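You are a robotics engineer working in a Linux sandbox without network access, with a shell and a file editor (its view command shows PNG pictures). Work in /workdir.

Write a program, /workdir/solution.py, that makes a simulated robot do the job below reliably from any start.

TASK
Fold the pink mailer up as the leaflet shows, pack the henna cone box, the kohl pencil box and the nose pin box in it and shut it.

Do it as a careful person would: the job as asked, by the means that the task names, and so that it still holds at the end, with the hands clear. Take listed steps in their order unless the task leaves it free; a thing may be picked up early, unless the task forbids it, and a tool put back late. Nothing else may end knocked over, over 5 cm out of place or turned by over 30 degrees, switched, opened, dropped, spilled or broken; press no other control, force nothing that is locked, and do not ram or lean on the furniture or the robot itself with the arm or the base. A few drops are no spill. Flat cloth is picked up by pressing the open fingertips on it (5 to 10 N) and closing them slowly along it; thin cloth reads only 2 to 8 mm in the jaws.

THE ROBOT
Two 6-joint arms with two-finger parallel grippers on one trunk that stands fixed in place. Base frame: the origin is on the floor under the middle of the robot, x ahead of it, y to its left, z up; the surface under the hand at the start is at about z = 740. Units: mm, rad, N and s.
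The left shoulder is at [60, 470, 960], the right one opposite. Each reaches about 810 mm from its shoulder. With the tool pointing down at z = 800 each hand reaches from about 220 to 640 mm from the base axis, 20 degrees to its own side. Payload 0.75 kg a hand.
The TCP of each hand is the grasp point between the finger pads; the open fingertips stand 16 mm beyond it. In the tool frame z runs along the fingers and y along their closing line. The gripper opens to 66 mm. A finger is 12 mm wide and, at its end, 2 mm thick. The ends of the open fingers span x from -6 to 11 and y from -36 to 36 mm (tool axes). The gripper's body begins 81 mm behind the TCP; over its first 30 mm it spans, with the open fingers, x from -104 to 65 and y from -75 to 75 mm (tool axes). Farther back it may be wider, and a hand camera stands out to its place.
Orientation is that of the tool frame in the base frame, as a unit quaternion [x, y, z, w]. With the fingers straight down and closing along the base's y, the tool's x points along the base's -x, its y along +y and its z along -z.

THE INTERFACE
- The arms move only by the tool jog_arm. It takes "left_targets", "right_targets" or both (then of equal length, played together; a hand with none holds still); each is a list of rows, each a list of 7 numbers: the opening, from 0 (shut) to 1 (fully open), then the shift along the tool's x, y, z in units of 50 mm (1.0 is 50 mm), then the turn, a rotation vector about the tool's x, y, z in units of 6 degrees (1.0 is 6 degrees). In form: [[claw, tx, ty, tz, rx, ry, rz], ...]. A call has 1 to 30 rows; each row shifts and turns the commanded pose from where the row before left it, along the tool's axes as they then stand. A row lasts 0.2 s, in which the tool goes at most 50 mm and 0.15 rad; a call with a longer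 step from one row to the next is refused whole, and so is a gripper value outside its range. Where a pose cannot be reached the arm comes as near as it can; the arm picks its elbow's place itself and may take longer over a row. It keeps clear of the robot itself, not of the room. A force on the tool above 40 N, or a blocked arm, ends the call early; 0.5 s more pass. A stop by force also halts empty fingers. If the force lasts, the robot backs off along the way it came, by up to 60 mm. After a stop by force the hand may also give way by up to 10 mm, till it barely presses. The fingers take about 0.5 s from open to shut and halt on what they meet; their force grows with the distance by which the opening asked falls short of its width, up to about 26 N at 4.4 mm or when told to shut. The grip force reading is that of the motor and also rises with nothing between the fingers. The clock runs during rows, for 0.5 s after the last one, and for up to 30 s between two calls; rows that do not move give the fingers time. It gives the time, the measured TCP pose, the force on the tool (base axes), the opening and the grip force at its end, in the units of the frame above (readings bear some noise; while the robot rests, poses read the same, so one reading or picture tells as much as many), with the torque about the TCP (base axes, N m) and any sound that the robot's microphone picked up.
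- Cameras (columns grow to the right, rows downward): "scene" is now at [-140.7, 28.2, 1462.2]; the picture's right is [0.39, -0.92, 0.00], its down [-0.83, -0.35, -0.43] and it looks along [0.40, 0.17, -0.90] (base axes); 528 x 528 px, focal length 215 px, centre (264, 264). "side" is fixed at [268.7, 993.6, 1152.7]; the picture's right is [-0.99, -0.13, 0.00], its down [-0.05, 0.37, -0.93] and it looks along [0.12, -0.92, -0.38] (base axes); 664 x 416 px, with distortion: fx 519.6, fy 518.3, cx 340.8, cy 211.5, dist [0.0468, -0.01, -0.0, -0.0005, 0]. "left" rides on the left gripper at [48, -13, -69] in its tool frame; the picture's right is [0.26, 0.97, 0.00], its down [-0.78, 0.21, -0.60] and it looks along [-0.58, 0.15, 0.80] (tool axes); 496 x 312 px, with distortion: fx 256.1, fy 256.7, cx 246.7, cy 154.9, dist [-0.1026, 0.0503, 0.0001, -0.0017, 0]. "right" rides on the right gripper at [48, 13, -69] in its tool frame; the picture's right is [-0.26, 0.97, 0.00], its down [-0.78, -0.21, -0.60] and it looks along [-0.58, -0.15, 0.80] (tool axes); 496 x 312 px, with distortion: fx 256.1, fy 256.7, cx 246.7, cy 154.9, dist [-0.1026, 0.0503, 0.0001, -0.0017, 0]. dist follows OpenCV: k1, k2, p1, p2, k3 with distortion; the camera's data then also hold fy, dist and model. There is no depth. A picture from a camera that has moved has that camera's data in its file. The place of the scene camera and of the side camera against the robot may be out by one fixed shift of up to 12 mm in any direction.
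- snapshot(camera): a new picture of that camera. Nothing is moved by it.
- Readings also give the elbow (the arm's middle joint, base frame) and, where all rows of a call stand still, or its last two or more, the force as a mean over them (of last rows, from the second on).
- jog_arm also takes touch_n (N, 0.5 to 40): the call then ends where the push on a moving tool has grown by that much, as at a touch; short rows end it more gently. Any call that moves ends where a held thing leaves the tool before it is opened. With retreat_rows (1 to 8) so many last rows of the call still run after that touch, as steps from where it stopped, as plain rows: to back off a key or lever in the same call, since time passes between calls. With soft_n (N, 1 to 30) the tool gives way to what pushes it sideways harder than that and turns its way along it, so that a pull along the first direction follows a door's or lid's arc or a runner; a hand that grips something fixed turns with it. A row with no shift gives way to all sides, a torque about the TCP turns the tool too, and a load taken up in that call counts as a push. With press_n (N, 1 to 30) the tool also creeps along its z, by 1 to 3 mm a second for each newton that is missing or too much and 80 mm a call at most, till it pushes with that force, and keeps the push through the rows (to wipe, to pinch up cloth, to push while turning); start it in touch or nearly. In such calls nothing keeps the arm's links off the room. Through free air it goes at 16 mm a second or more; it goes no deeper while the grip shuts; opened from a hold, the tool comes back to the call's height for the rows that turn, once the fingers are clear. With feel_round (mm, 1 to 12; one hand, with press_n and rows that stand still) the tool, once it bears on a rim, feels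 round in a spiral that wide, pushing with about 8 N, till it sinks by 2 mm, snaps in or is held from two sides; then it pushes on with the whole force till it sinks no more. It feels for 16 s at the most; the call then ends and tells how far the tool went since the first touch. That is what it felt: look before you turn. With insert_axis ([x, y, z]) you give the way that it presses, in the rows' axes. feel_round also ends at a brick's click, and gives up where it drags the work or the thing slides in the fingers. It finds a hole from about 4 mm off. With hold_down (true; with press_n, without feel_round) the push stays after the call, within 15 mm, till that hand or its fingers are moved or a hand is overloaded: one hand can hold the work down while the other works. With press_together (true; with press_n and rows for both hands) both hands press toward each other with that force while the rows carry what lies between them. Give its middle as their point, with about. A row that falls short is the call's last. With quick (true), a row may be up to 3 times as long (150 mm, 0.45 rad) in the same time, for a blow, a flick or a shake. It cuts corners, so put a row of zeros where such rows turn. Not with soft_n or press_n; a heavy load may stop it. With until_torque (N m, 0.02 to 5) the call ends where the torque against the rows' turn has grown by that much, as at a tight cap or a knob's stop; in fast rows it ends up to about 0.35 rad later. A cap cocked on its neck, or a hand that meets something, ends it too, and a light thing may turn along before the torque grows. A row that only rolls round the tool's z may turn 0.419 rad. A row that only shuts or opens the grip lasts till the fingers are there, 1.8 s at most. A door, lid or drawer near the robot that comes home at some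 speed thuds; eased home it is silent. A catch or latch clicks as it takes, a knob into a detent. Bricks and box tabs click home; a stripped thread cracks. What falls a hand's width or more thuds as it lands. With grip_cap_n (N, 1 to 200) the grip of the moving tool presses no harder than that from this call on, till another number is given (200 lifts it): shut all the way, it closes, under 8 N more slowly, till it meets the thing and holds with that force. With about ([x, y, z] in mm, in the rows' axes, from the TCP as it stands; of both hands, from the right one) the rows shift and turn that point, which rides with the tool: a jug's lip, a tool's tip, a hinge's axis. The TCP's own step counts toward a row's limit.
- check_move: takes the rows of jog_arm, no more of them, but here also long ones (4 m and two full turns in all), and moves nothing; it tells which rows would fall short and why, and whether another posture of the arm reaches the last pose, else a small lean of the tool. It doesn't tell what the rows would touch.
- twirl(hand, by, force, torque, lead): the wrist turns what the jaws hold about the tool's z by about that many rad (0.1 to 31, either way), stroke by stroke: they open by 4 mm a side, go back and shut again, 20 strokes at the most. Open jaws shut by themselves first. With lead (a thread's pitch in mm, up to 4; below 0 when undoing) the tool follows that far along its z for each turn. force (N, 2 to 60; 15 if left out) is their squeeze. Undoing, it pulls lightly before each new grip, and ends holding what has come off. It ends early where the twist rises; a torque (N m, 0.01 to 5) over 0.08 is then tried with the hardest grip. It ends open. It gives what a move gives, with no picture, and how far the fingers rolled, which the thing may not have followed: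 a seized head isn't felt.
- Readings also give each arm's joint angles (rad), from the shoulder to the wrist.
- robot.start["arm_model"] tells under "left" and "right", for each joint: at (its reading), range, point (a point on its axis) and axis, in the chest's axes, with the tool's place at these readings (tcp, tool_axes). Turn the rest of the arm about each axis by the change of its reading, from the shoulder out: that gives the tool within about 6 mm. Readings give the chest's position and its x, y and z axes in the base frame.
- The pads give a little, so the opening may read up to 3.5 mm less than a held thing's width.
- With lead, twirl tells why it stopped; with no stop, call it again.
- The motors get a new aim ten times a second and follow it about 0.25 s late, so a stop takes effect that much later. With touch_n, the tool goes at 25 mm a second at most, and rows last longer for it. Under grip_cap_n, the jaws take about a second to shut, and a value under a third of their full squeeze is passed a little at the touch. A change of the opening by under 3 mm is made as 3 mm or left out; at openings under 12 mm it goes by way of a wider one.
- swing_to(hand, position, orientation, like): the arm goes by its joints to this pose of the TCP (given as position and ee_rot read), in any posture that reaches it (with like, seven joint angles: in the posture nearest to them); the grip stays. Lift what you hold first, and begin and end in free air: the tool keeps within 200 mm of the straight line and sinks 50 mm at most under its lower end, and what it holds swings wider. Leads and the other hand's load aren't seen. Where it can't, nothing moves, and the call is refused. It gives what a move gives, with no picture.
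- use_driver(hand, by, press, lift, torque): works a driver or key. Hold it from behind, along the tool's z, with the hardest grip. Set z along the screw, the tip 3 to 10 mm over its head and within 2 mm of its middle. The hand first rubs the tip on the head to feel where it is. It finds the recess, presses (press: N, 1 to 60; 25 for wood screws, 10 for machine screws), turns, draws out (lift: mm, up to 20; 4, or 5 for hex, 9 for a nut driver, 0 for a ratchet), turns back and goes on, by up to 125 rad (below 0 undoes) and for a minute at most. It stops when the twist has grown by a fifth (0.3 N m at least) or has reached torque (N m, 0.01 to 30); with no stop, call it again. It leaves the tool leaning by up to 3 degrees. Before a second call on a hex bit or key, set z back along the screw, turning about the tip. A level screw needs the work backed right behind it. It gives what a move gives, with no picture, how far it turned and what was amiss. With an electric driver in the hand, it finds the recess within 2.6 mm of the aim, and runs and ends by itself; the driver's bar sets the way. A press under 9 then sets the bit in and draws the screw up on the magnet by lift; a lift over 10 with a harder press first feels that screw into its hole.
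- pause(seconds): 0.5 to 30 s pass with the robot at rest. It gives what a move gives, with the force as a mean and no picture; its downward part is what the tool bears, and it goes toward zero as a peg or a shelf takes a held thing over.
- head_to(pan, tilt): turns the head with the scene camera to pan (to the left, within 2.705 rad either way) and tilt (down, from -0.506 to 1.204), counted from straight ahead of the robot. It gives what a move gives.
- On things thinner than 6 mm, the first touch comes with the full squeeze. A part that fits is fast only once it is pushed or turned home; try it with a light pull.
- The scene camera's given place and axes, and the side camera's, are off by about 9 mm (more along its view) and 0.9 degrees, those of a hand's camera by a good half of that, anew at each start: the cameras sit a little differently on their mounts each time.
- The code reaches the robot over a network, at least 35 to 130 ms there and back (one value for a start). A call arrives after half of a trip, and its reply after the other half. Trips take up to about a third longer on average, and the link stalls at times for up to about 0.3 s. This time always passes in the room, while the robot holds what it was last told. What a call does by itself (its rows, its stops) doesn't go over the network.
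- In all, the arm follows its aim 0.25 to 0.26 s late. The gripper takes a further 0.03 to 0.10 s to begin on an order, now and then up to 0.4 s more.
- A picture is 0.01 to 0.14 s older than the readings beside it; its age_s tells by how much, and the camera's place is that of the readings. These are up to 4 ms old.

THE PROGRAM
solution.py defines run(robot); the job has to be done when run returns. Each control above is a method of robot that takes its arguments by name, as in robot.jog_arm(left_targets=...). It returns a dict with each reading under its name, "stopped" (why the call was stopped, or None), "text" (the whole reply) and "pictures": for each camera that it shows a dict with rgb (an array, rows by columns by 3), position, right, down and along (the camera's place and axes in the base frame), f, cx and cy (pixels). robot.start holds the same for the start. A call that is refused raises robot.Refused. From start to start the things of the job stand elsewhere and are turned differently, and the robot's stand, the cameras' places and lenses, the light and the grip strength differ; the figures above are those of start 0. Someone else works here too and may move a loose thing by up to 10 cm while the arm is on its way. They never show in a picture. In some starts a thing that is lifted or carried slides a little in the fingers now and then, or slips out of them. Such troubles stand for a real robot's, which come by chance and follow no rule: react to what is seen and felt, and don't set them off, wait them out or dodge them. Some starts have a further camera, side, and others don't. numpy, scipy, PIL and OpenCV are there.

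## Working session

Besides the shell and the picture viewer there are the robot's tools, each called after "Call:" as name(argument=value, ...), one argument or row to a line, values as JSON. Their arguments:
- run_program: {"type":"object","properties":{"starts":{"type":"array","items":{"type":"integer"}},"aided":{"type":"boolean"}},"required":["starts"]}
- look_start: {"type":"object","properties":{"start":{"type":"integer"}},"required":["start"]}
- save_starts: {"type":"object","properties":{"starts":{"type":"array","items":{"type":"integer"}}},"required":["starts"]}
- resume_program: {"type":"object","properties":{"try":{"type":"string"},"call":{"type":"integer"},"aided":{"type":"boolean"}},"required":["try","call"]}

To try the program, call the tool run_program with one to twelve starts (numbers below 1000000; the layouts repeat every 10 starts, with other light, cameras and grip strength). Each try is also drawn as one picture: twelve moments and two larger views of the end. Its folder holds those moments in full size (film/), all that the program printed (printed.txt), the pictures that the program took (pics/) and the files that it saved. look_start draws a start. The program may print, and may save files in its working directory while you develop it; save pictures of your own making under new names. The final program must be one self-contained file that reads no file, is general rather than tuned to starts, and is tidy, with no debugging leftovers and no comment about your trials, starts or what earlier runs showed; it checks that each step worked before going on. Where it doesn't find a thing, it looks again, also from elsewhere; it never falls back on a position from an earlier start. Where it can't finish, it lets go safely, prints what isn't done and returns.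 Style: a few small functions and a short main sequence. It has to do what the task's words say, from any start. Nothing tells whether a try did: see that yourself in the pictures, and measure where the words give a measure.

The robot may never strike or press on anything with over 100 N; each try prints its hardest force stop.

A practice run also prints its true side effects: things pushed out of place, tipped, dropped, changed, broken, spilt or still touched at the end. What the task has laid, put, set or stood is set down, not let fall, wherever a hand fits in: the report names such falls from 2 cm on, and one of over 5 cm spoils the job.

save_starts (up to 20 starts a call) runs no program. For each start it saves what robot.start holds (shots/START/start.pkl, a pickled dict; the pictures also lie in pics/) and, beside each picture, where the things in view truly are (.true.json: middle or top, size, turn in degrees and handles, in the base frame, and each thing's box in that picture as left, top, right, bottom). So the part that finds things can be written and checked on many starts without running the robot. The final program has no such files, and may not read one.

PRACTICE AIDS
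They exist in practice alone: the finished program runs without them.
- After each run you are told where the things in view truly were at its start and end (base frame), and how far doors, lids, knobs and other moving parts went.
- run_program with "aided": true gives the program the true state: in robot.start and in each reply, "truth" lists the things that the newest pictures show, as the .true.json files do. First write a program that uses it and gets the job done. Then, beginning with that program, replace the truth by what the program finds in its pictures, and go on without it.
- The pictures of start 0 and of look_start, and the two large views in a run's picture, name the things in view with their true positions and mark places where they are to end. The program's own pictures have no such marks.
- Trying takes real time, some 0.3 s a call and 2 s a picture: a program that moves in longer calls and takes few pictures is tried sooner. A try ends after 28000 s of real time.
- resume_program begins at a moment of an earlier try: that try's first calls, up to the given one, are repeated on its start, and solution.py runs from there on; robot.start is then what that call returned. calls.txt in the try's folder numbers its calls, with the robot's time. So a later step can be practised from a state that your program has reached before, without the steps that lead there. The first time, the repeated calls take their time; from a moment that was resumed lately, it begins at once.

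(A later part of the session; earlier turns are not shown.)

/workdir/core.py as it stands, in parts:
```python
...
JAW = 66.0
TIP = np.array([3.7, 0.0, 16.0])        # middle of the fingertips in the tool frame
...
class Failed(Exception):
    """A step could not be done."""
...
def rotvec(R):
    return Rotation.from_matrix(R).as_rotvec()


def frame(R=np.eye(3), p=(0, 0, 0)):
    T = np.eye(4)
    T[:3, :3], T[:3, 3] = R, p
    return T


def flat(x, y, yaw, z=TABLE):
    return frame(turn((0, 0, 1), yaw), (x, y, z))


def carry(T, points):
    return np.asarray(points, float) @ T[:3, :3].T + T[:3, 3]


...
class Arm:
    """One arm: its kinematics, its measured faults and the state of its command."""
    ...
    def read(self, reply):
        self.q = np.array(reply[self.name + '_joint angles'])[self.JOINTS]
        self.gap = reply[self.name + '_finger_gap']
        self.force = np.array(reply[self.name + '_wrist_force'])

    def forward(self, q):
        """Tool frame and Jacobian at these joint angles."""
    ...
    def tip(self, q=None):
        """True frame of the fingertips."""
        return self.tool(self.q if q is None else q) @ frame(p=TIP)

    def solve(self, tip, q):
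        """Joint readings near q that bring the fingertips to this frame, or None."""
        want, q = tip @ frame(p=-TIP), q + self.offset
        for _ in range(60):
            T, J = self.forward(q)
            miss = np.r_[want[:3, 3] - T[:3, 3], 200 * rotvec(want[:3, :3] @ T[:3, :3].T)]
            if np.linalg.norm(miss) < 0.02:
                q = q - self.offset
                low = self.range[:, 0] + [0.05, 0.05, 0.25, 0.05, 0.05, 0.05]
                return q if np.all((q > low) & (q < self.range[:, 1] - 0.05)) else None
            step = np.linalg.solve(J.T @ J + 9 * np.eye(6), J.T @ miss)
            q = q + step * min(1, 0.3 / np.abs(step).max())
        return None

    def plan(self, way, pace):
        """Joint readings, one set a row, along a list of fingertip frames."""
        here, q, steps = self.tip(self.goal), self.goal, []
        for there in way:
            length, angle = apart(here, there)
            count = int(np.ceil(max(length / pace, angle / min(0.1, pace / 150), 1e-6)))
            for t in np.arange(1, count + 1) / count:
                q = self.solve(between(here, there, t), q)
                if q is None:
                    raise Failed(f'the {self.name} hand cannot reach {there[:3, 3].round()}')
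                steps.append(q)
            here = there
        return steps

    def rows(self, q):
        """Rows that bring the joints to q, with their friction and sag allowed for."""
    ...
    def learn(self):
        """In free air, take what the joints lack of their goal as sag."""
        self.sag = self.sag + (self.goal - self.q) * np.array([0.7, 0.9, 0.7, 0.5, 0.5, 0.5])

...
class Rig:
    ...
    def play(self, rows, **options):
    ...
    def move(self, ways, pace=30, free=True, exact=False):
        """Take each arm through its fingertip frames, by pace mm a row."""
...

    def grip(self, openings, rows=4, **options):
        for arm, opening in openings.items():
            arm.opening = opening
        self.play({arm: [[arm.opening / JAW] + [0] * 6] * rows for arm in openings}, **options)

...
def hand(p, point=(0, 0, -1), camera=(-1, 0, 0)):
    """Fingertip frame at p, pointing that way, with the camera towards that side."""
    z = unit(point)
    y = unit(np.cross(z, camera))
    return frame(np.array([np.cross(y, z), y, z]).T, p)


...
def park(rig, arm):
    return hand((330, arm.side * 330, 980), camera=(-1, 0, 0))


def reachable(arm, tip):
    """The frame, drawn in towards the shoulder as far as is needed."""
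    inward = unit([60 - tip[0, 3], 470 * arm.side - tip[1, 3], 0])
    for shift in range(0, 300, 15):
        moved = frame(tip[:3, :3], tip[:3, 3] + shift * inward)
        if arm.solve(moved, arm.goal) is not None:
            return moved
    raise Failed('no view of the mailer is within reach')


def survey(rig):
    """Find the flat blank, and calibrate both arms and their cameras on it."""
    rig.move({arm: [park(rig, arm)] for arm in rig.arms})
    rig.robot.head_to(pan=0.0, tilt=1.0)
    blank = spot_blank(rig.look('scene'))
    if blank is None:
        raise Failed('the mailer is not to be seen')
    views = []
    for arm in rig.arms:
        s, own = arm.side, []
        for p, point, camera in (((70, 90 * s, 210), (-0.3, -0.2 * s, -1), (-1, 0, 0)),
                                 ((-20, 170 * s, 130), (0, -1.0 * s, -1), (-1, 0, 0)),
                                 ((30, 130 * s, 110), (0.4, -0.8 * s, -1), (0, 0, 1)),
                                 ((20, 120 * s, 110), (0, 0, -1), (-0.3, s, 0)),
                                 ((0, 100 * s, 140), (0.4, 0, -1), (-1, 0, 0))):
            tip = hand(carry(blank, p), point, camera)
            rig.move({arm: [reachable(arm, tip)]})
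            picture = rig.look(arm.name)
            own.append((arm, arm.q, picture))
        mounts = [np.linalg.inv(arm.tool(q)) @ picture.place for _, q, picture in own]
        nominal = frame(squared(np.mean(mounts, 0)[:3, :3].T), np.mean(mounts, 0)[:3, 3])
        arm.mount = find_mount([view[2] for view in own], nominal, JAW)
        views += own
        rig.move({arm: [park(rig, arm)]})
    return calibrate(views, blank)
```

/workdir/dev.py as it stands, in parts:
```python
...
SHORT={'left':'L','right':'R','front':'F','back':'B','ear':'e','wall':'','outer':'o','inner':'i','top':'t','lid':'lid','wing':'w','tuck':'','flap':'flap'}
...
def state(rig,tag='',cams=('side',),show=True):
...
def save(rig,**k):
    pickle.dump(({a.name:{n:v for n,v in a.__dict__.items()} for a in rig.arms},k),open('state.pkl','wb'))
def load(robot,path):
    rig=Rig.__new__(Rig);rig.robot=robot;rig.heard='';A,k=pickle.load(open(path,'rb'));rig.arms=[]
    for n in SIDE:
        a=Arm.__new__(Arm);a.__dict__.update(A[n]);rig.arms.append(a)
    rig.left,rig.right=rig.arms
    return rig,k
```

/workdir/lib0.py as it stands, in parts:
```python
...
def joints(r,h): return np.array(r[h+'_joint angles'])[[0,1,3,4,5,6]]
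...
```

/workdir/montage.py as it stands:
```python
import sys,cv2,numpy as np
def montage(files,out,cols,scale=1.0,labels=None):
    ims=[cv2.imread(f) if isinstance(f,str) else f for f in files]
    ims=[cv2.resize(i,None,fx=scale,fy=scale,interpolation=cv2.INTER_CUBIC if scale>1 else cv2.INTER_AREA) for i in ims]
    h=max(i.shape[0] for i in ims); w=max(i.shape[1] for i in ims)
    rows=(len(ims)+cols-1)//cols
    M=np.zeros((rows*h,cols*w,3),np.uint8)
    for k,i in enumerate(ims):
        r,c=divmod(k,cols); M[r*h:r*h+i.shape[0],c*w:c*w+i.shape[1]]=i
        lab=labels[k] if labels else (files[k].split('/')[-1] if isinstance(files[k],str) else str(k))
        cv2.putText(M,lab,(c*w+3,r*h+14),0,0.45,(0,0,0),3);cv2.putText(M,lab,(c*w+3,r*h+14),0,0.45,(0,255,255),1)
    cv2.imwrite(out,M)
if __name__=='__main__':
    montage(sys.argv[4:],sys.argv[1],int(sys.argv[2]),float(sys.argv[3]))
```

```bash
cd /workdir; python3 - <<'E'
s=open('core.py').read()
a=s.index("    def solve(self, tip, q):")
b=s.index("    def plan(self, way, pace):")
s=s[:a]+'''    def solve(self, tip, q, anew=False):
        """Joint readings near q that bring the fingertips to this frame, or None.

        With anew, the wrist may take another posture than the one that q leads to."""
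        want, q = tip @ frame(p=-TIP), q + self.offset
        for _ in range(80):
            T, J = self.forward(q)
            miss = np.r_[want[:3, 3] - T[:3, 3], 200 * rotvec(want[:3, :3] @ T[:3, :3].T)]
            if np.linalg.norm(miss) < 0.02:
                break
            step = np.linalg.solve(J.T @ J + 9 * np.eye(6), J.T @ miss)
            q = q + step * min(1, 0.3 / np.abs(step).max())
        else:
            return None
        if anew:
            if q[4] < 0:
                q = q * [1, 1, 1, 1, -1, 1] + [0, 0, 0, np.pi, 0, np.pi]
            q = (q + np.pi) % (2 * np.pi) - np.pi
        q = q - self.offset
        low = self.range[:, 0] + [0.05, 0.05, 0.25, 0.05, 0.05, 0.05]
        return q if np.all((q > low) & (q < self.range[:, 1] - 0.05)) else None

    def swing(self, tip):
        """Joint readings, one set a row, that lead to this frame by an even turn of all joints."""
        end = self.solve(tip, self.goal, anew=True)
        if end is None:
            raise Failed(f'the {self.name} hand cannot reach {tip[:3, 3].round()}')
        count = int(np.max(np.abs(end - self.goal) / [0.06, 0.06, 0.07, 0.1, 0.1, 0.12])) + 1
        return [self.goal + (end - self.goal) * k / count for k in range(1, count + 1)]

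'''+s[b:]
s=s.replace("if arm.solve(moved, arm.goal) is not None","if arm.solve(moved, arm.goal, anew=True) is not None")
s=s.replace('''    def grip(self, openings''','''    def swing(self, tips):
        """Take each arm to its frame through free air, by its joints."""
        self.play({arm: [row for q in arm.swing(tip) for row in arm.rows(q)] for arm, tip in tips.items()})
        for arm in tips:
            arm.learn()

    def grip(self, openings''')
s=s.replace("rig.move({arm: [reachable(arm, tip)]})","rig.swing({arm: reachable(arm, tip)})").replace("rig.move({arm: [park(rig, arm)]})","rig.swing({arm: park(rig, arm)})").replace("rig.move({arm: [park(rig, arm)] for arm in rig.arms})","rig.swing({arm: park(rig, arm) for arm in rig.arms})")
open('core.py','w').write(s)
E
cat > t3.py <<'E'
from dev import *
S=pickle.load(open('shots/16/start.pkl','rb'));arm=Arm('left',S);s=1;blank=flat(330,42,-4)
for p, point, camera in (((70, 90 * s, 210), (-0.3, -0.2 * s, -1), (-1, 0, 0)),
                                 ((-20, 170 * s, 130), (0, -1.0 * s, -1), (-1, 0, 0)),
                                 ((30, 130 * s, 110), (0.4, -0.8 * s, -1), (0, 0, 1)),
                                 ((20, 120 * s, 110), (0, 0, -1), (-0.3, s, 0)),
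                                 ((20, 120 * s, 110), (0, 0, -1), (-0.3, -s, 0)),
                                 ((0, 230 * s, 0), (0, -1.7, -1), (-1,0, 0)),
                                 ((0, 230 * s, 0), (0, -1.7, -1), (1,0, 0)),
                                 ((0, 100 * s, 140), (0.4, 0, -1), (-1, 0, 0))):
    q=arm.solve(hand(carry(blank,p),point,camera),arm.goal,True);print(None if q is None else np.degrees(q))
E
python3 t3.py
```

```text
[36.4 32.5 63.  18.6 91.4 34. ]
[ 21.5   6.3 133.6  68.5  45.  -31.9]
[ 34.8  10.2 131.8  90.6  18.6  67.2]
[ 46.3  23.   96.4  -0.   60.7 -27. ]
[ 45.6  22.1  97.8   0.   60.  118.9]
[  2.5  41.4 129.6  87.1  59.6 -79.6]
[  2.6  41.2 131.1  88.1  59.5  98.9]
[ 58.6  13.6 107.7 -24.5  49.6  73.1]
```

Call:
run_program(
  starts=[16],
  aided=true,
)

```text
start 16: the program ran to its end; ended at 58 s after 27 calls; force stops 0; side effects: none; picture: runs/006_start16/film.png
truly, at the start (base frame, mm): pink mailer middle [330.0, 42.0, 741.0], turned -94.0 degrees; henna cone box middle [614.0, 385.0, 749.0], turned -178.0 degrees; pink mailer inside top [334.0, 42.0, 743.0], turned -94.0 degrees; kohl pencil box middle [559.0, -178.0, 748.0], turned -93.0 degrees; nose pin box middle [668.0, -114.0, 749.0], turned 90.0 degrees; pink mailer left outer wall middle [339.0, 172.0, 741.0], turned to -0.0 degrees (shut 90.0, open 0.0); pink mailer left wall top middle [341.0, 207.0, 741.0], turned to 0.0 degrees (shut 90.0, open 0.0); pink mailer left front ear middle [252.0, 168.0, 741.0], turned to -0.0 degrees (shut 90.0, open 0.0); pink mailer left inner wall middle [343.0, 241.0, 741.0], turned to 0.0 degrees (shut 90.0, open 0.0); pink mailer left back ear middle [424.0, 157.0, 741.0], turned to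 0.0 degrees (shut 90.0, open 0.0); pink mailer front wall middle [243.0, 48.0, 741.0], turned to -0.0 degrees (shut 90.0, open 0.0); pink mailer right outer wall middle [322.0, -87.0, 741.0], turned to -0.0 degrees (shut 90.0, open 0.0); pink mailer right front ear middle [236.0, -72.0, 741.0], turned to -0.0 degrees (shut 90.0, open 0.0); pink mailer right wall top middle [320.0, -122.0, 741.0], turned to 0.0 degrees (shut 90.0, open 0.0); pink mailer right inner wall middle [317.0, -156.0, 741.0], turned to 0.0 degrees (shut 90.0, open 0.0); pink mailer back wall middle [418.0, 37.0, 741.0], turned to -0.0 degrees (shut 90.0, open 0.0)
truly, at the end (base frame, mm): pink mailer middle [330.0, 42.0, 741.0], turned -94.0 degrees; henna cone box middle [614.0, 385.0, 749.0], turned -178.0 degrees; pink mailer inside top [334.0, 42.0, 743.0], turned -94.0 degrees; kohl pencil box middle [559.0, -178.0, 748.0], turned -93.0 degrees; nose pin box middle [668.0, -114.0, 749.0], turned 90.0 degrees; scrap tray middle [423.0, -320.0, 751.0], turned -90.0 degrees; pink mailer left inner wall middle [343.0, 241.0, 741.0], turned to 0.0 degrees (shut 90.0, open 0.0); pink mailer left wall top middle [341.0, 207.0, 741.0], turned to 0.0 degrees (shut 90.0, open 0.0); pink mailer left outer wall middle [339.0, 172.0, 741.0], turned to -0.0 degrees (shut 90.0, open 0.0); pink mailer right inner wall middle [317.0, -156.0, 741.0], turned to 0.0 degrees (shut 90.0, open 0.0); pink mailer left front ear middle [252.0, 168.0, 741.0], turned to -0.0 degrees (shut 90.0, open 0.0); pierced copper dome middle [543.0, -350.0, 769.0], turned 90.0 degrees; pink mailer left back ear middle [424.0, 157.0, 741.0], turned to 0.0 degrees (shut 90.0, open 0.0); pink mailer right wall top middle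 [320.0, -122.0, 741.0], turned to 0.0 degrees (shut 90.0, open 0.0); incense burner middle [423.0, -550.0, 771.0], turned -90.0 degrees; clay guard ring middle [543.0, -450.0, 749.0], turned 90.0 degrees
truly, parts that move: pink mailer left outer wall turns from 90 (shut) to 0 (open) degrees: -0 at the start, -0 to -0 on the way, -0 at the end; pink mailer left wall top turns from 90 (shut) to 0 (open) degrees: 0 at the start, 0 to 0 on the way, 0 at the end; pink mailer left front ear turns from 90 (shut) to 0 (open) degrees: -0 at the start, -0 to -0 on the way, -0 at the end; pink mailer left inner wall turns from 90 (shut) to 0 (open) degrees: 0 at the start, 0 to 0 on the way, 0 at the end; pink mailer left back ear turns from 90 (shut) to 0 (open) degrees: 0 at the start, 0 to 0 on the way, 0 at the end; pink mailer front wall turns from 90 (shut) to 0 (open) degrees: -0 at the start, -0 to -0 on the way, -0 at the end; pink mailer right outer wall turns from 90 (shut) to 0 (open) degrees: -0 at the start, -0 to -0 on the way, -0 at the end; pink mailer right front ear turns from 90 (shut) to 0 (open) degrees: -0 at the start, -0 to -0 on the way, -0 at the end
calib [124, 124, 84, 115, 97, 116, 153, 88, 122, 94] 0.28252907565832336 [-13.6   4.9  -3.   -0.1   0.   -0.9   4.8   2.8  -9.3  -0.2  -0.   -0.3  -0.2  -0.2   0.2   1.3  -0.1   0.5  -3.4   3.3   1.5  -0.3  -0.2   0.1   0.2   0.    0.1]
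[326.4  40.9 740. ] -3.863503534280509
```

```bash
cd /workdir; cat >> dev.py <<'E'
def at(B,p,point=(0,0,-1),camera=(-1,0,0),finger=0,gap=JAW):
    T=B@hand(p,point,camera)
    return T@frame(p=(0,-finger*gap/2,0))
def ftip(B,arm,finger=0): return carry(np.linalg.inv(B)@arm.tip(),(0,finger*arm.gap/2,0))
E
cat > solution.py <<'E'
import sys; sys.path.insert(0,'/workdir')
from dev import *
def run(robot):
    rig,k=load(robot,'/workdir/runs/006_start16/state.pkl');L,R=rig.arms;B=k['B']
    rig.grip({R:0})
    pin=lambda w:at(B,(0,-20,w),(0.2,0.5,-1))
    sc=lambda v,w,t=1.7:at(B,(0,v,w),(0,-t,-1),finger=1)
    rig.swing({R:pin(60),L:sc(242,60)})
    rig.move({R:[pin(10)],L:[sc(242,8)]},exact=True); print(ftip(B,R),ftip(B,L,1),R.force,L.force)
    for w in (4,2,0,-2,-4):
        rig.move({R:[pin(2*w-2)],L:[sc(242,w)]},free=False); print(w,ftip(B,R),ftip(B,L,1),R.force,L.force)
    state(rig,'down',('side','left'))
    for v in (234,230,226,222,218,210):
        rig.move({L:[sc(v,-3)]},pace=3,free=False); print(v,ftip(B,L,1),L.force)
    state(rig,'push',('side','left'))
    for v,w in ((210,0),(210,4),(208,10),(205,20)):
        rig.move({L:[sc(v,w)]},pace=3,free=False); print(v,w,ftip(B,L,1),L.force)
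    state(rig,'lift',('side','left'))
    save(rig,B=B)
E
cat > show.py <<'E'
import sys,glob
from montage import montage
d=sorted(glob.glob('runs/*'))[-1] if len(sys.argv)<2 or sys.argv[1]=='-' else glob.glob(f'runs/{sys.argv[1]}*')[0]
pat=sys.argv[2] if len(sys.argv)>2 else 's*'
f=sorted(glob.glob(f'{d}/{pat}.jpg'))
cols=int(sys.argv[3]) if len(sys.argv)>3 else 3
montage(f,'v/a.png',cols,float(sys.argv[4]) if len(sys.argv)>4 else 0.8);print(d,len(f))
E
```

```text
(no output)
```

Call:
resume_program(
  try="006_start16",
  call=27,
  aided=true,
)

```text
start 16: the program ran to its end; ended at 82 s after 28 calls; force stops 0; side effects: eid box is still touched; eid box left inner is still touched; picture: runs/007_start16/film.png
truly, at the start (base frame, mm): pink mailer middle [330.0, 42.0, 741.0], turned -94.0 degrees; henna cone box middle [614.0, 385.0, 749.0], turned -178.0 degrees; pink mailer inside top [334.0, 42.0, 743.0], turned -94.0 degrees; kohl pencil box middle [559.0, -178.0, 748.0], turned -93.0 degrees; nose pin box middle [668.0, -114.0, 749.0], turned 90.0 degrees; pink mailer left outer wall middle [339.0, 172.0, 741.0], turned to -0.0 degrees (shut 90.0, open 0.0); pink mailer left wall top middle [341.0, 207.0, 741.0], turned to 0.0 degrees (shut 90.0, open 0.0); pink mailer left front ear middle [252.0, 168.0, 741.0], turned to -0.0 degrees (shut 90.0, open 0.0); pink mailer left inner wall middle [343.0, 241.0, 741.0], turned to 0.0 degrees (shut 90.0, open 0.0); pink mailer left back ear middle [424.0, 157.0, 741.0], turned to 0.0 degrees (shut 90.0, open 0.0); pink mailer front wall middle [243.0, 48.0, 741.0], turned to -0.0 degrees (shut 90.0, open 0.0); pink mailer right outer wall middle [322.0, -87.0, 741.0],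 turned to -0.0 degrees (shut 90.0, open 0.0); pink mailer right front ear middle [236.0, -72.0, 741.0], turned to -0.0 degrees (shut 90.0, open 0.0); pink mailer right wall top middle [320.0, -122.0, 741.0], turned to 0.0 degrees (shut 90.0, open 0.0); pink mailer right inner wall middle [317.0, -156.0, 741.0], turned to 0.0 degrees (shut 90.0, open 0.0); pink mailer back wall middle [418.0, 37.0, 741.0], turned to -0.0 degrees (shut 90.0, open 0.0)
truly, at the end (base frame, mm): pink mailer middle [333.0, 30.0, 741.0], turned -94.0 degrees; henna cone box middle [614.0, 385.0, 749.0], turned -178.0 degrees; pink mailer inside top [337.0, 30.0, 743.0], turned -94.0 degrees; kohl pencil box middle [559.0, -178.0, 748.0], turned -93.0 degrees; nose pin box middle [668.0, -114.0, 749.0], turned 90.0 degrees; pink mailer left inner wall middle [347.0, 227.0, 752.0], turned to 9.7 degrees (shut 90.0, open 0.0); pink mailer left wall top middle [345.0, 195.0, 742.0], turned to 8.9 degrees (shut 90.0, open 0.0); pink mailer front wall middle [246.0, 37.0, 742.0], turned to 0.0 degrees (shut 90.0, open 0.0); pink mailer back wall middle [421.0, 24.0, 742.0], turned to 0.0 degrees (shut 90.0, open 0.0); pink mailer left outer wall middle [343.0, 160.0, 741.0], turned to -0.0 degrees (shut 90.0, open 0.0); pink mailer right outer wall middle [324.0, -99.0, 742.0], turned to 0.0 degrees (shut 90.0, open 0.0); pink mailer right back ear middle [411.0, -96.0, 742.0], turned to 0.0 degrees (shut 90.0, open 0.0); pink mailer right front ear middle [238.0, -83.0, 742.0], turned to 0.0 degrees (shut 90.0, open 0.0); pink mailer left front ear middle [255.0, 156.0, 742.0], turned to 0.0 degrees (shut 90.0, open 0.0); pink mailer left back ear middle [428.0, 144.0, 742.0], turned to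 0.0 degrees (shut 90.0, open 0.0); pink mailer right wall top middle [321.0, -134.0, 742.0], turned to -0.0 degrees (shut 90.0, open 0.0)
truly, parts that move: pink mailer left outer wall turns from 90 (shut) to 0 (open) degrees: -0 at the start, -0 to -0 on the way, -0 at the end; pink mailer left wall top turns from 90 (shut) to 0 (open) degrees: 0 at the start, -0.1 to 8.9 on the way, 8.9 at the end; pink mailer left front ear turns from 90 (shut) to 0 (open) degrees: -0 at the start, -0 to -0 on the way, 0 at the end; pink mailer left inner wall turns from 90 (shut) to 0 (open) degrees: 0 at the start, 0 to 9.7 on the way, 9.7 at the end; pink mailer left back ear turns from 90 (shut) to 0 (open) degrees: 0 at the start, 0 to 0 on the way, 0 at the end; pink mailer front wall turns from 90 (shut) to 0 (open) degrees: -0 at the start, -0 to -0 on the way, 0 at the end; pink mailer right outer wall turns from 90 (shut) to 0 (open) degrees: -0 at the start, -0 to 0.1 on the way, 0 at the end; pink mailer right front ear turns from 90 (shut) to 0 (open) degrees: -0 at the start, -0 to -0 on the way, 0 at the end
[ -0.3 -21.5   5.7] [  1.2 242.1   6.4] [2.1 3.2 0.1] [ 2.9  0.3 -1.6]
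4 [  0.4 -21.3   5.7] [  1.7 242.    6.5] [ 1.4  1.6 -1. ] [0.9 0.6 0.1]
2 [  0.6 -20.3   6.3] [  2.3 242.2   6.2] [-0.3  0.7  0.5] [-1.   0.2  3. ]
0 [  0.7 -19.8   4.8] [  1.6 242.5   4.4] [-1.9 -2.2  3.6] [-0.6  0.3  2.3]
-2 [  1.6 -18.    5.5] [  0.7 242.4   3. ] [-1.6 -2.6  5.6] [-2.1  0.9  3.7]
-4 [  1.9 -17.1   5.1] [  1.5 242.1   3.4] [-3.3 -5.4 11.1] [-3.   3.3  7.5]
1 down [332.0, 45.0, 741.0] -94.0 0 {} zero: B,F,LBe,LFe,Li,Lo,Lt,RBe,RFe,Ro,Rt
234 [ -2.6 233.6   4.1] [ 2.9  0.6 -4.4]
230 [  0.2 230.4   4.8] [-3.1  3.2 -2.1]
226 [  0.7 230.2   4.6] [-3.2  9.5  1.6]
222 [  2.3 228.2   4. ] [-3.8 13.9 12.2]
218 [  4.3 225.3   3. ] [-1.7  9.6  7.9]
210 [  5.1 218.    2.8] [-1.2 16.  11.4]
2 push [333.0, 31.0, 741.0] -94.0 0 {} zero: B,F,LBe,LFe,Li,Lo,Lt,RBe,RFe,Ro,Rt
210 0 [  0.8 216.1   3.4] [ 3.4  9.1 -4.3]
210 4 [  0.7 216.3   7.3] [ 3.   8.2 -3.7]
208 10 [  0.3 214.9  13.9] [ 2.5 10.3 -4.7]
205 20 [  0.5 212.5  24.1] [ 2.2 10.3 -1.8]
3 lift [333.0, 30.0, 741.0] -94.0 0 {'Li': 10, 'Lt': 9} zero: B,F,LBe,LFe,Lo,RBe,RFe,Ro,Rt
```

```bash
cd /workdir; python3 show.py - 's*' 2 1.0
```

```text
runs/007_start16 6
```

View /workdir/v/a.png

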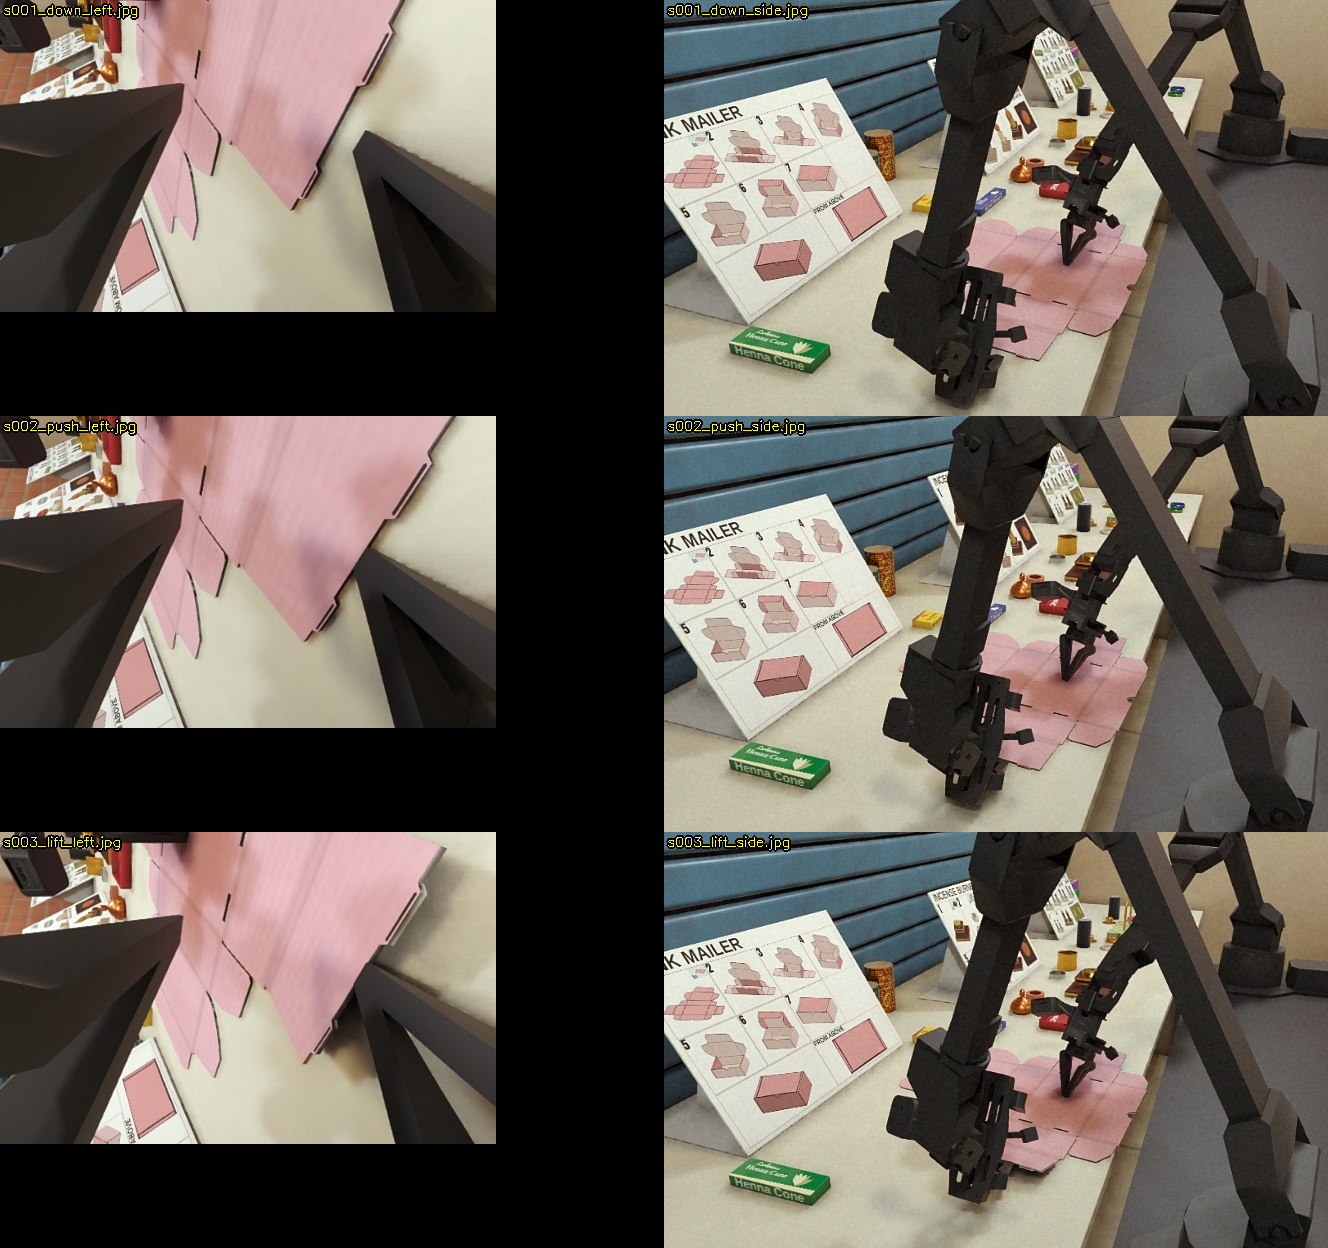

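```bash
cd /workdir; cat > solution.py <<'E'
import sys; sys.path.insert(0,'/workdir')
from dev import *
def run(robot):
    rig,k=load(robot,'/workdir/runs/007_start16/state.pkl');L,R=rig.arms;B0=k['B']
    B=B0@frame(p=(3,-11,0))
    sc=lambda v,w,t=1.7:at(B,(0,v,w),(0,-t,-1),finger=1)
    rig.move({L:[sc(240,20)]},pace=5,free=False); A,_=state(rig,'rel',('side',));robot.pause(seconds=5);state(rig,'rel',('side',))
    def ang(a):
        return 164.7+66*np.cos(np.radians(a)),1.5+66*np.sin(np.radians(a))
    for top in (45,90,135):
        rig.move({L:[sc(245,10),sc(245,0)]},pace=5,free=False)
        rig.move({L:[sc(222,0)]},pace=3,free=False);print(ftip(B,L,1),L.force)
        state(rig,'under',('side',))
        way=[]
        for a in np.arange(5,top+1,5):
            r=57;way.append(sc(164.7+r*np.cos(np.radians(a)),1.5+r*np.sin(np.radians(a))))
        rig.move({L:way},pace=5,free=False);print(ftip(B,L,1),L.force)
        state(rig,f'held{top}',('side','left'))
        p=ftip(B,L,1)
        rig.move({L:[sc(p[1]+10,p[2]+10),sc(250,p[2]+10)]},pace=10,free=False)
        state(rig,f'rel{top}',('side',));robot.pause(seconds=5);state(rig,'rel',('side',))
    save(rig,B=B)
E
tail -1 runs/007_start16/calls.txt
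```

```text
55 82.1 s snapshot
```

Call:
resume_program(
  try="007_start16",
  call=55,
  aided=true,
)

```text
start 16: the program ran to its end; ended at 143 s after 34 calls; force stops 0; side effects: eid box is still touched; picture: runs/008_start16/film.png
truly, at the start (base frame, mm): pink mailer middle [330.0, 42.0, 741.0], turned -94.0 degrees; henna cone box middle [614.0, 385.0, 749.0], turned -178.0 degrees; pink mailer inside top [334.0, 42.0, 743.0], turned -94.0 degrees; kohl pencil box middle [559.0, -178.0, 748.0], turned -93.0 degrees; nose pin box middle [668.0, -114.0, 749.0], turned 90.0 degrees; pink mailer left outer wall middle [339.0, 172.0, 741.0], turned to -0.0 degrees (shut 90.0, open 0.0); pink mailer left wall top middle [341.0, 207.0, 741.0], turned to 0.0 degrees (shut 90.0, open 0.0); pink mailer left front ear middle [252.0, 168.0, 741.0], turned to -0.0 degrees (shut 90.0, open 0.0); pink mailer left inner wall middle [343.0, 241.0, 741.0], turned to 0.0 degrees (shut 90.0, open 0.0); pink mailer left back ear middle [424.0, 157.0, 741.0], turned to 0.0 degrees (shut 90.0, open 0.0); pink mailer front wall middle [243.0, 48.0, 741.0], turned to -0.0 degrees (shut 90.0, open 0.0); pink mailer right outer wall middle [322.0, -87.0, 741.0], turned to -0.0 degrees (shut 90.0, open 0.0); pink mailer right front ear middle [236.0, -72.0, 741.0], turned to -0.0 degrees (shut 90.0, open 0.0); pink mailer right wall top middle [320.0, -122.0, 741.0], turned to 0.0 degrees (shut 90.0, open 0.0); pink mailer right inner wall middle [317.0, -156.0, 741.0], turned to 0.0 degrees (shut 90.0, open 0.0); pink mailer back wall middle [418.0, 37.0, 741.0], turned to -0.0 degrees (shut 90.0, open 0.0)
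truly, at the end (base frame, mm): pink mailer middle [334.0, 29.0, 741.0], turned -95.0 degrees; henna cone box middle [614.0, 385.0, 749.0], turned -178.0 degrees; pink mailer inside top [338.0, 29.0, 743.0], turned -95.0 degrees; kohl pencil box middle [559.0, -178.0, 748.0], turned -93.0 degrees; nose pin box middle [668.0, -114.0, 749.0], turned 90.0 degrees; pink mailer front wall middle [246.0, 36.0, 742.0], turned to 0.0 degrees (shut 90.0, open 0.0); pink mailer back wall middle [422.0, 23.0, 741.0], turned to -0.0 degrees (shut 90.0, open 0.0); pink mailer left inner wall middle [349.0, 224.0, 756.0], turned to 28.1 degrees (shut 90.0, open 0.0); pink mailer right outer wall middle [323.0, -100.0, 742.0], turned to 0.0 degrees (shut 90.0, open 0.0); pink mailer left wall top middle [347.0, 194.0, 742.0], turned to -0.5 degrees (shut 90.0, open 0.0); pink mailer right back ear middle [411.0, -97.0, 742.0], turned to 0.0 degrees (shut 90.0, open 0.0); pink mailer right front ear middle [238.0, -83.0, 742.0], turned to 0.0 degrees (shut 90.0, open 0.0); pink mailer left outer wall middle [344.0, 159.0, 742.0], turned to 0.0 degrees (shut 90.0, open 0.0); pink mailer right wall top middle [321.0, -135.0, 742.0], turned to -0.0 degrees (shut 90.0, open 0.0); pink mailer left back ear middle [429.0, 142.0, 742.0], turned to 0.0 degrees (shut 90.0, open 0.0); pink mailer left front ear middle [257.0, 156.0, 742.0], turned to 0.0 degrees (shut 90.0, open 0.0)
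truly, parts that move: pink mailer left outer wall turns from 90 (shut) to 0 (open) degrees: -0 at the start, -0 to -0 on the way, 0 at the end; pink mailer left wall top turns from 90 (shut) to 0 (open) degrees: 0 at the start, -0.5 to 8.9 on the way, -0.5 at the end; pink mailer left front ear turns from 90 (shut) to 0 (open) degrees: -0 at the start, -0 to -0 on the way, 0 at the end; pink mailer left inner wall turns from 90 (shut) to 0 (open) degrees: 0 at the start, 0 to 28.1 on the way, 28.1 at the end; pink mailer left back ear turns from 90 (shut) to 0 (open) degrees: 0 at the start, 0 to 0 on the way, 0 at the end; pink mailer front wall turns from 90 (shut) to 0 (open) degrees: -0 at the start, -0 to -0 on the way, 0 at the end; pink mailer right outer wall turns from 90 (shut) to 0 (open) degrees: -0 at the start, -0 to 0.1 on the way, 0 at the end; pink mailer right front ear turns from 90 (shut) to 0 (open) degrees: -0 at the start, -0 to -0 on the way, 0 at the end
1 rel [333.0, 30.0, 741.0] -94.0 0 {} zero: B,F,LBe,LFe,Li,Lo,Lt,RBe,RFe,Ro,Rt
2 rel [333.0, 30.0, 741.0] -94.0 0 {} zero: B,F,LBe,LFe,Li,Lo,Lt,RBe,RFe,Ro,Rt
[  0.3 227.3   3.1] [-2.5  8.   1.9]
3 under [333.0, 30.0, 741.0] -94.0 0 {} zero: B,F,LBe,LFe,Li,Lo,Lt,RBe,RFe,Ro,Rt
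[ -3.3 205.8  46.2] [ 3.3 -1.2 -3.5]
4 held45 [333.0, 30.0, 741.0] -94.0 0 {'Li': 1, 'Lt': 1} zero: B,F,LBe,LFe,Lo,RBe,RFe,Ro,Rt
5 rel45 [333.0, 30.0, 741.0] -94.0 0 {'Li': 1, 'Lt': 1} zero: B,F,LBe,LFe,Lo,RBe,RFe,Ro,Rt
6 rel [333.0, 30.0, 741.0] -94.0 0 {'Li': 1, 'Lt': 1} zero: B,F,LBe,LFe,Lo,RBe,RFe,Ro,Rt
[  0.5 227.3   3. ] [-2.5  8.8  2.5]
7 under [333.0, 30.0, 741.0] -94.0 0 {'Li': 1} zero: B,F,LBe,LFe,Lo,Lt,RBe,RFe,Ro,Rt
[ -2.4 166.1  62. ] [-2.2  0.9  2. ]
8 held90 [333.0, 30.0, 741.0] -94.0 0 {'Li': 1} zero: B,F,LBe,LFe,Lo,Lt,RBe,RFe,Ro,Rt
9 rel90 [333.0, 30.0, 741.0] -94.0 0 {'Li': 1} zero: B,F,LBe,LFe,Lo,Lt,RBe,RFe,Ro,Rt
10 rel [333.0, 30.0, 741.0] -94.0 0 {'Li': 1} zero: B,F,LBe,LFe,Lo,Lt,RBe,RFe,Ro,Rt
[  0.7 226.7   3. ] [-3.2 11.7  6.6]
11 under [334.0, 30.0, 741.0] -94.0 0 {} zero: B,F,LBe,LFe,Li,Lo,Lt,RBe,RFe,Ro,Rt
[ -2.5 124.6  45.3] [-2.9  2.2  1.7]
12 held135 [334.0, 29.0, 741.0] -94.0 0 {'Li': 28} zero: B,F,LBe,LFe,Lo,Lt,RBe,RFe,Ro,Rt
13 rel135 [334.0, 29.0, 741.0] -95.0 0 {'Li': 28} zero: B,F,LBe,LFe,Lo,Lt,RBe,RFe,Ro,Rt
14 rel [334.0, 29.0, 741.0] -95.0 0 {'Li': 28} zero: B,F,LBe,LFe,Lo,Lt,RBe,RFe,Ro,Rt
```

```bash
cd /workdir; cat >> dev.py <<'E'
def ang(rig,names,cam='side'):
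    r=rig.robot.snapshot(camera=cam)
    A={''.join(SHORT[w] for w in t['name'].split()[2:]):t['now'] for t in r.get('truth',[]) if 'now' in t and t['name'].startswith('pink')}
    return ' '.join(f'{n}={A.get(n)}' for n in names.split())
def tilt(deg,az):
    """pointing direction: deg from vertical towards azimuth az (deg from +u)"""
    return (np.sin(np.radians(deg))*np.cos(np.radians(az)),np.sin(np.radians(deg))*np.sin(np.radians(az)),-np.cos(np.radians(deg)))
E
cat > solution.py <<'E'
import sys; sys.path.insert(0,'/workdir')
from dev import *
def run(robot):
    rig,k=load(robot,'/workdir/runs/007_start16/state.pkl');L,R=rig.arms;B0=k['B']
    B=B0@frame(p=(3,-11,0))
    sc=lambda v,w,t:at(B,(0,v,w),tilt(t,-90),finger=1)
    rig.move({L:[sc(245,20,60)]},pace=5,free=False)
    for t in (60,25):
        rig.move({L:[sc(245,10,t)]},exact=True);rig.move({L:[sc(245,-1,t)]},pace=5,free=False)
        rig.move({L:[sc(222,0,t)]},pace=3,free=False);print('tilt',t,ftip(B,L,1),L.force)
        for a in (3,6,10,15,20,25,30,40,50,60):
            r=57;rig.move({L:[sc(164.7+r*np.cos(np.radians(a)),1.5+r*np.sin(np.radians(a)),t)]},pace=3,free=False)
            p=ftip(B,L,1);print(a,p,round(np.hypot(p[1]-164.7,p[2]-3),1),L.force,ang(rig,'Lo Lt Li'))
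        state(rig,f'held',('left',))
        rig.move({L:[sc(p[1]+10,p[2]+10,t),sc(250,p[2]+10,t)]},pace=10,free=False);print('rel',ang(rig,'Lo Lt Li'))
    save(rig,B=B)
E
```

```text
(no output)
```

Call:
resume_program(
  try="007_start16",
  call=55,
  aided=true,
)

```text
start 16: the program ran to its end; ended at 125 s after 59 calls; force stops 0; side effects: eid box is still touched; picture: runs/009_start16/film.png
truly, at the start (base frame, mm): pink mailer middle [330.0, 42.0, 741.0], turned -94.0 degrees; henna cone box middle [614.0, 385.0, 749.0], turned -178.0 degrees; pink mailer inside top [334.0, 42.0, 743.0], turned -94.0 degrees; kohl pencil box middle [559.0, -178.0, 748.0], turned -93.0 degrees; nose pin box middle [668.0, -114.0, 749.0], turned 90.0 degrees; pink mailer left outer wall middle [339.0, 172.0, 741.0], turned to -0.0 degrees (shut 90.0, open 0.0); pink mailer left wall top middle [341.0, 207.0, 741.0], turned to 0.0 degrees (shut 90.0, open 0.0); pink mailer left front ear middle [252.0, 168.0, 741.0], turned to -0.0 degrees (shut 90.0, open 0.0); pink mailer left inner wall middle [343.0, 241.0, 741.0], turned to 0.0 degrees (shut 90.0, open 0.0); pink mailer left back ear middle [424.0, 157.0, 741.0], turned to 0.0 degrees (shut 90.0, open 0.0); pink mailer front wall middle [243.0, 48.0, 741.0], turned to -0.0 degrees (shut 90.0, open 0.0); pink mailer right outer wall middle [322.0, -87.0, 741.0], turned to -0.0 degrees (shut 90.0, open 0.0); pink mailer right front ear middle [236.0, -72.0, 741.0], turned to -0.0 degrees (shut 90.0, open 0.0); pink mailer right wall top middle [320.0, -122.0, 741.0], turned to 0.0 degrees (shut 90.0, open 0.0); pink mailer right inner wall middle [317.0, -156.0, 741.0], turned to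 0.0 degrees (shut 90.0, open 0.0); pink mailer back wall middle [418.0, 37.0, 741.0], turned to -0.0 degrees (shut 90.0, open 0.0)
truly, at the end (base frame, mm): pink mailer middle [334.0, 30.0, 741.0], turned -95.0 degrees; henna cone box middle [614.0, 385.0, 749.0], turned -178.0 degrees; pink mailer inside top [338.0, 29.0, 743.0], turned -95.0 degrees; kohl pencil box middle [559.0, -178.0, 748.0], turned -93.0 degrees; nose pin box middle [668.0, -114.0, 749.0], turned 90.0 degrees; pink mailer back wall middle [422.0, 23.0, 741.0], turned to -0.0 degrees (shut 90.0, open 0.0); pink mailer front wall middle [246.0, 37.0, 742.0], turned to 0.0 degrees (shut 90.0, open 0.0); pink mailer left inner wall middle [350.0, 226.0, 752.0], turned to 19.2 degrees (shut 90.0, open 0.0); pink mailer left wall top middle [347.0, 194.0, 742.0], turned to -0.1 degrees (shut 90.0, open 0.0); pink mailer right outer wall middle [323.0, -100.0, 742.0], turned to 0.0 degrees (shut 90.0, open 0.0); pink mailer right back ear middle [411.0, -97.0, 742.0], turned to 0.0 degrees (shut 90.0, open 0.0); pink mailer right front ear middle [238.0, -83.0, 742.0], turned to 0.0 degrees (shut 90.0, open 0.0); pink mailer left outer wall middle [344.0, 159.0, 742.0], turned to 0.3 degrees (shut 90.0, open 0.0); pink mailer right wall top middle [321.0, -135.0, 742.0], turned to -0.0 degrees (shut 90.0, open 0.0); pink mailer left back ear middle [430.0, 142.0, 742.0], turned to 0.0 degrees (shut 90.0, open 0.0); pink mailer left front ear middle [257.0, 156.0, 742.0], turned to 0.0 degrees (shut 90.0, open 0.0)
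truly, parts that move: pink mailer left outer wall turns from 90 (shut) to 0 (open) degrees: -0 at the start, -0 to 8.2 on the way, 0.3 at the end; pink mailer left wall top turns from 90 (shut) to 0 (open) degrees: 0 at the start, -0.6 to 13.7 on the way, -0.1 at the end; pink mailer left front ear turns from 90 (shut) to 0 (open) degrees: -0 at the start, -0 to -0 on the way, 0 at the end; pink mailer left inner wall turns from 90 (shut) to 0 (open) degrees: 0 at the start, 0 to 46.4 on the way, 19.2 at the end; pink mailer left back ear turns from 90 (shut) to 0 (open) degrees: 0 at the start, 0 to 0 on the way, 0 at the end; pink mailer front wall turns from 90 (shut) to 0 (open) degrees: -0 at the start, -0 to -0 on the way, 0 at the end; pink mailer right outer wall turns from 90 (shut) to 0 (open) degrees: -0 at the start, -0 to -0 on the way, 0 at the end; pink mailer right front ear turns from 90 (shut) to 0 (open) degrees: -0 at the start, -0 to -0 on the way, 0 at the end
tilt 60 [  5.2 227.4   3. ] [-1.2  8.5  1.5]
3 [  1.8 227.3   4.5] 62.7 [ 3.4  5.9 -3.7] Lo=0.0 Lt=0.2 Li=0.2
6 [  2.4 227.    7.2] 62.5 [ 3.6  8.8 -4.1] Lo=0.0 Lt=1.3 Li=1.3
10 [  1.7 226.6  10.9] 62.4 [ 3.3  6.6 -3.1] Lo=0.0 Lt=3.1 Li=3.1
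15 [  1.6 226.   16.6] 62.8 [ 3.7  6.  -2.8] Lo=0.0 Lt=5.7 Li=5.7
20 [  1.4 224.7  20. ] 62.4 [ 4.2  6.7 -2.5] Lo=0.0 Lt=7.3 Li=7.3
25 [  2.  223.5  25.1] 62.8 [ 4.4  6.9 -2.3] Lo=-0.0 Lt=9.6 Li=9.6
30 [  1.8 222.   28.8] 62.8 [ 2.9  9.6 -1.4] Lo=-0.0 Lt=11.2 Li=11.9
40 [  2.  216.5  38.3] 62.7 [ 1.8 10.6  1. ] Lo=-0.0 Lt=13.7 Li=18.9
50 [  3.2 208.7  47.7] 62.7 [-3.2 10.2  5. ] Lo=-0.0 Lt=12.7 Li=31.3
60 [  3.5 198.1  55.8] 62.5 [-3.1  7.4  4.5] Lo=-0.0 Lt=10.4 Li=46.4
1 held [334.0, 29.0, 741.0] -95.0 0 {'Li': 46, 'Lt': 10} zero: B,F,LBe,LFe,Lo,RBe,RFe,Ro,Rt
rel Lo=0.3 Lt=-0.6 Li=18.7
tilt 25 [  1.  222.7   3.4] [-2.5  1.9  1.2]
3 [  2.5 220.7   9.9] 56.4 [-0.1 -0.1 -3.4] Lo=0.3 Lt=-0.6 Li=18.7
6 [  2.5 220.8  12.8] 57.0 [ 0.4 -0.2 -2.3] Lo=0.3 Lt=-0.6 Li=18.7
10 [  2.  220.8  16.4] 57.7 [ 0.2  0.6 -2.7] Lo=1.0 Lt=0.1 Li=18.7
15 [  1.5 220.6  20. ] 58.5 [-1.   2.1 -2.7] Lo=2.0 Lt=0.8 Li=19.5
20 [  1.8 219.1  25.2] 58.7 [-0.4  1.  -3.8] Lo=3.2 Lt=1.4 Li=20.4
25 [  1.7 217.4  29.8] 59.1 [-0.2  0.5 -4.1] Lo=4.1 Lt=2.2 Li=22.3
30 [  1.3 215.2  34.3] 59.4 [ 0.5  0.9 -3. ] Lo=4.7 Lt=3.2 Li=24.7
40 [  1.5 210.2  42.1] 60.0 [ 0.2  1.8 -3.3] Lo=5.4 Lt=5.5 Li=29.9
50 [  2.1 203.   50.2] 60.8 [-0.3  1.7 -2.8] Lo=6.7 Lt=7.6 Li=34.6
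60 [  1.6 196.   55.4] 61.1 [-0.2  2.1 -3.2] Lo=8.2 Lt=9.7 Li=39.2
2 held [334.0, 30.0, 741.0] -95.0 0 {'Li': 39, 'Lo': 8, 'Lt': 10} zero: B,F,LBe,LFe,RBe,RFe,Ro,Rt
rel Lo=0.3 Lt=-0.1 Li=19.2
```

```bash
cd /workdir; cat > solution.py <<'E'
import sys; sys.path.insert(0,'/workdir')
from dev import *
def run(robot):
    rig,k=load(robot,'/workdir/runs/007_start16/state.pkl');L,R=rig.arms;B0=k['B']
    B=B0@frame(p=(3,-11,0));t=45
    rig.move({L:[at(B,(0,250,30),tilt(60,-90),finger=1)]},pace=5,free=False)
    sc=lambda v,w:at(B,(82,v,w),tilt(t,-90),finger=1)
    arc=lambda a,r,off=0:sc(94.9+r*np.cos(np.radians(a))+off*np.sin(np.radians(a)),3+r*np.sin(np.radians(a))-off*np.cos(np.radians(a)))
    rig.move({L:[sc(160,30),sc(160,10)]},exact=True);rig.move({L:[sc(160,-1)]},pace=5,free=False)
    rig.move({L:[sc(140,0)]},pace=3,free=False);print('tilt',t,ftip(B,L,1),L.force)
    rig.move({L:[arc(a,45) for a in range(0,46,3)]},pace=2,free=False)
    p=ftip(B,L,1);print(p,L.force,ang(rig,'B LBe'))
    rig.move({L:[arc(45,70),sc(165,10)]},pace=10,free=False);print('rel',ang(rig,'B LBe'))
    rig.move({L:[sc(160,3),sc(135,3)]},pace=5,free=False)
    last=10
    for top in (60,90,110,130,150,175):
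        rig.move({L:[arc(a,42,2) for a in [*range(last,top,10),top]]},pace=6,free=False)
        print(top,ftip(B,L,1),L.force,ang(rig,'B LBe'),end=' -> ')
        last=int(top*0.3)
        rig.move({L:[arc(a,42,2) for a in [*range(top,last,-10),last]]},pace=10,free=False);print(ang(rig,'B LBe'),end=' ');robot.pause(seconds=10);print(ang(rig,'LBe'))
    robot.pause(seconds=30);print(ang(rig,'LBe'));robot.pause(seconds=30);print(ang(rig,'LBe'))
    rig.move({L:[arc(a,42,2) for a in [*range(last,top,10),top]]},pace=6,free=False);robot.pause(seconds=20)
    rig.move({L:[arc(a,42,2) for a in [*range(top,last,-10),last]]},pace=10,free=False);print('held long',ang(rig,'B LBe'))
    save(rig,B=B)
E
```

```text
(no output)
```

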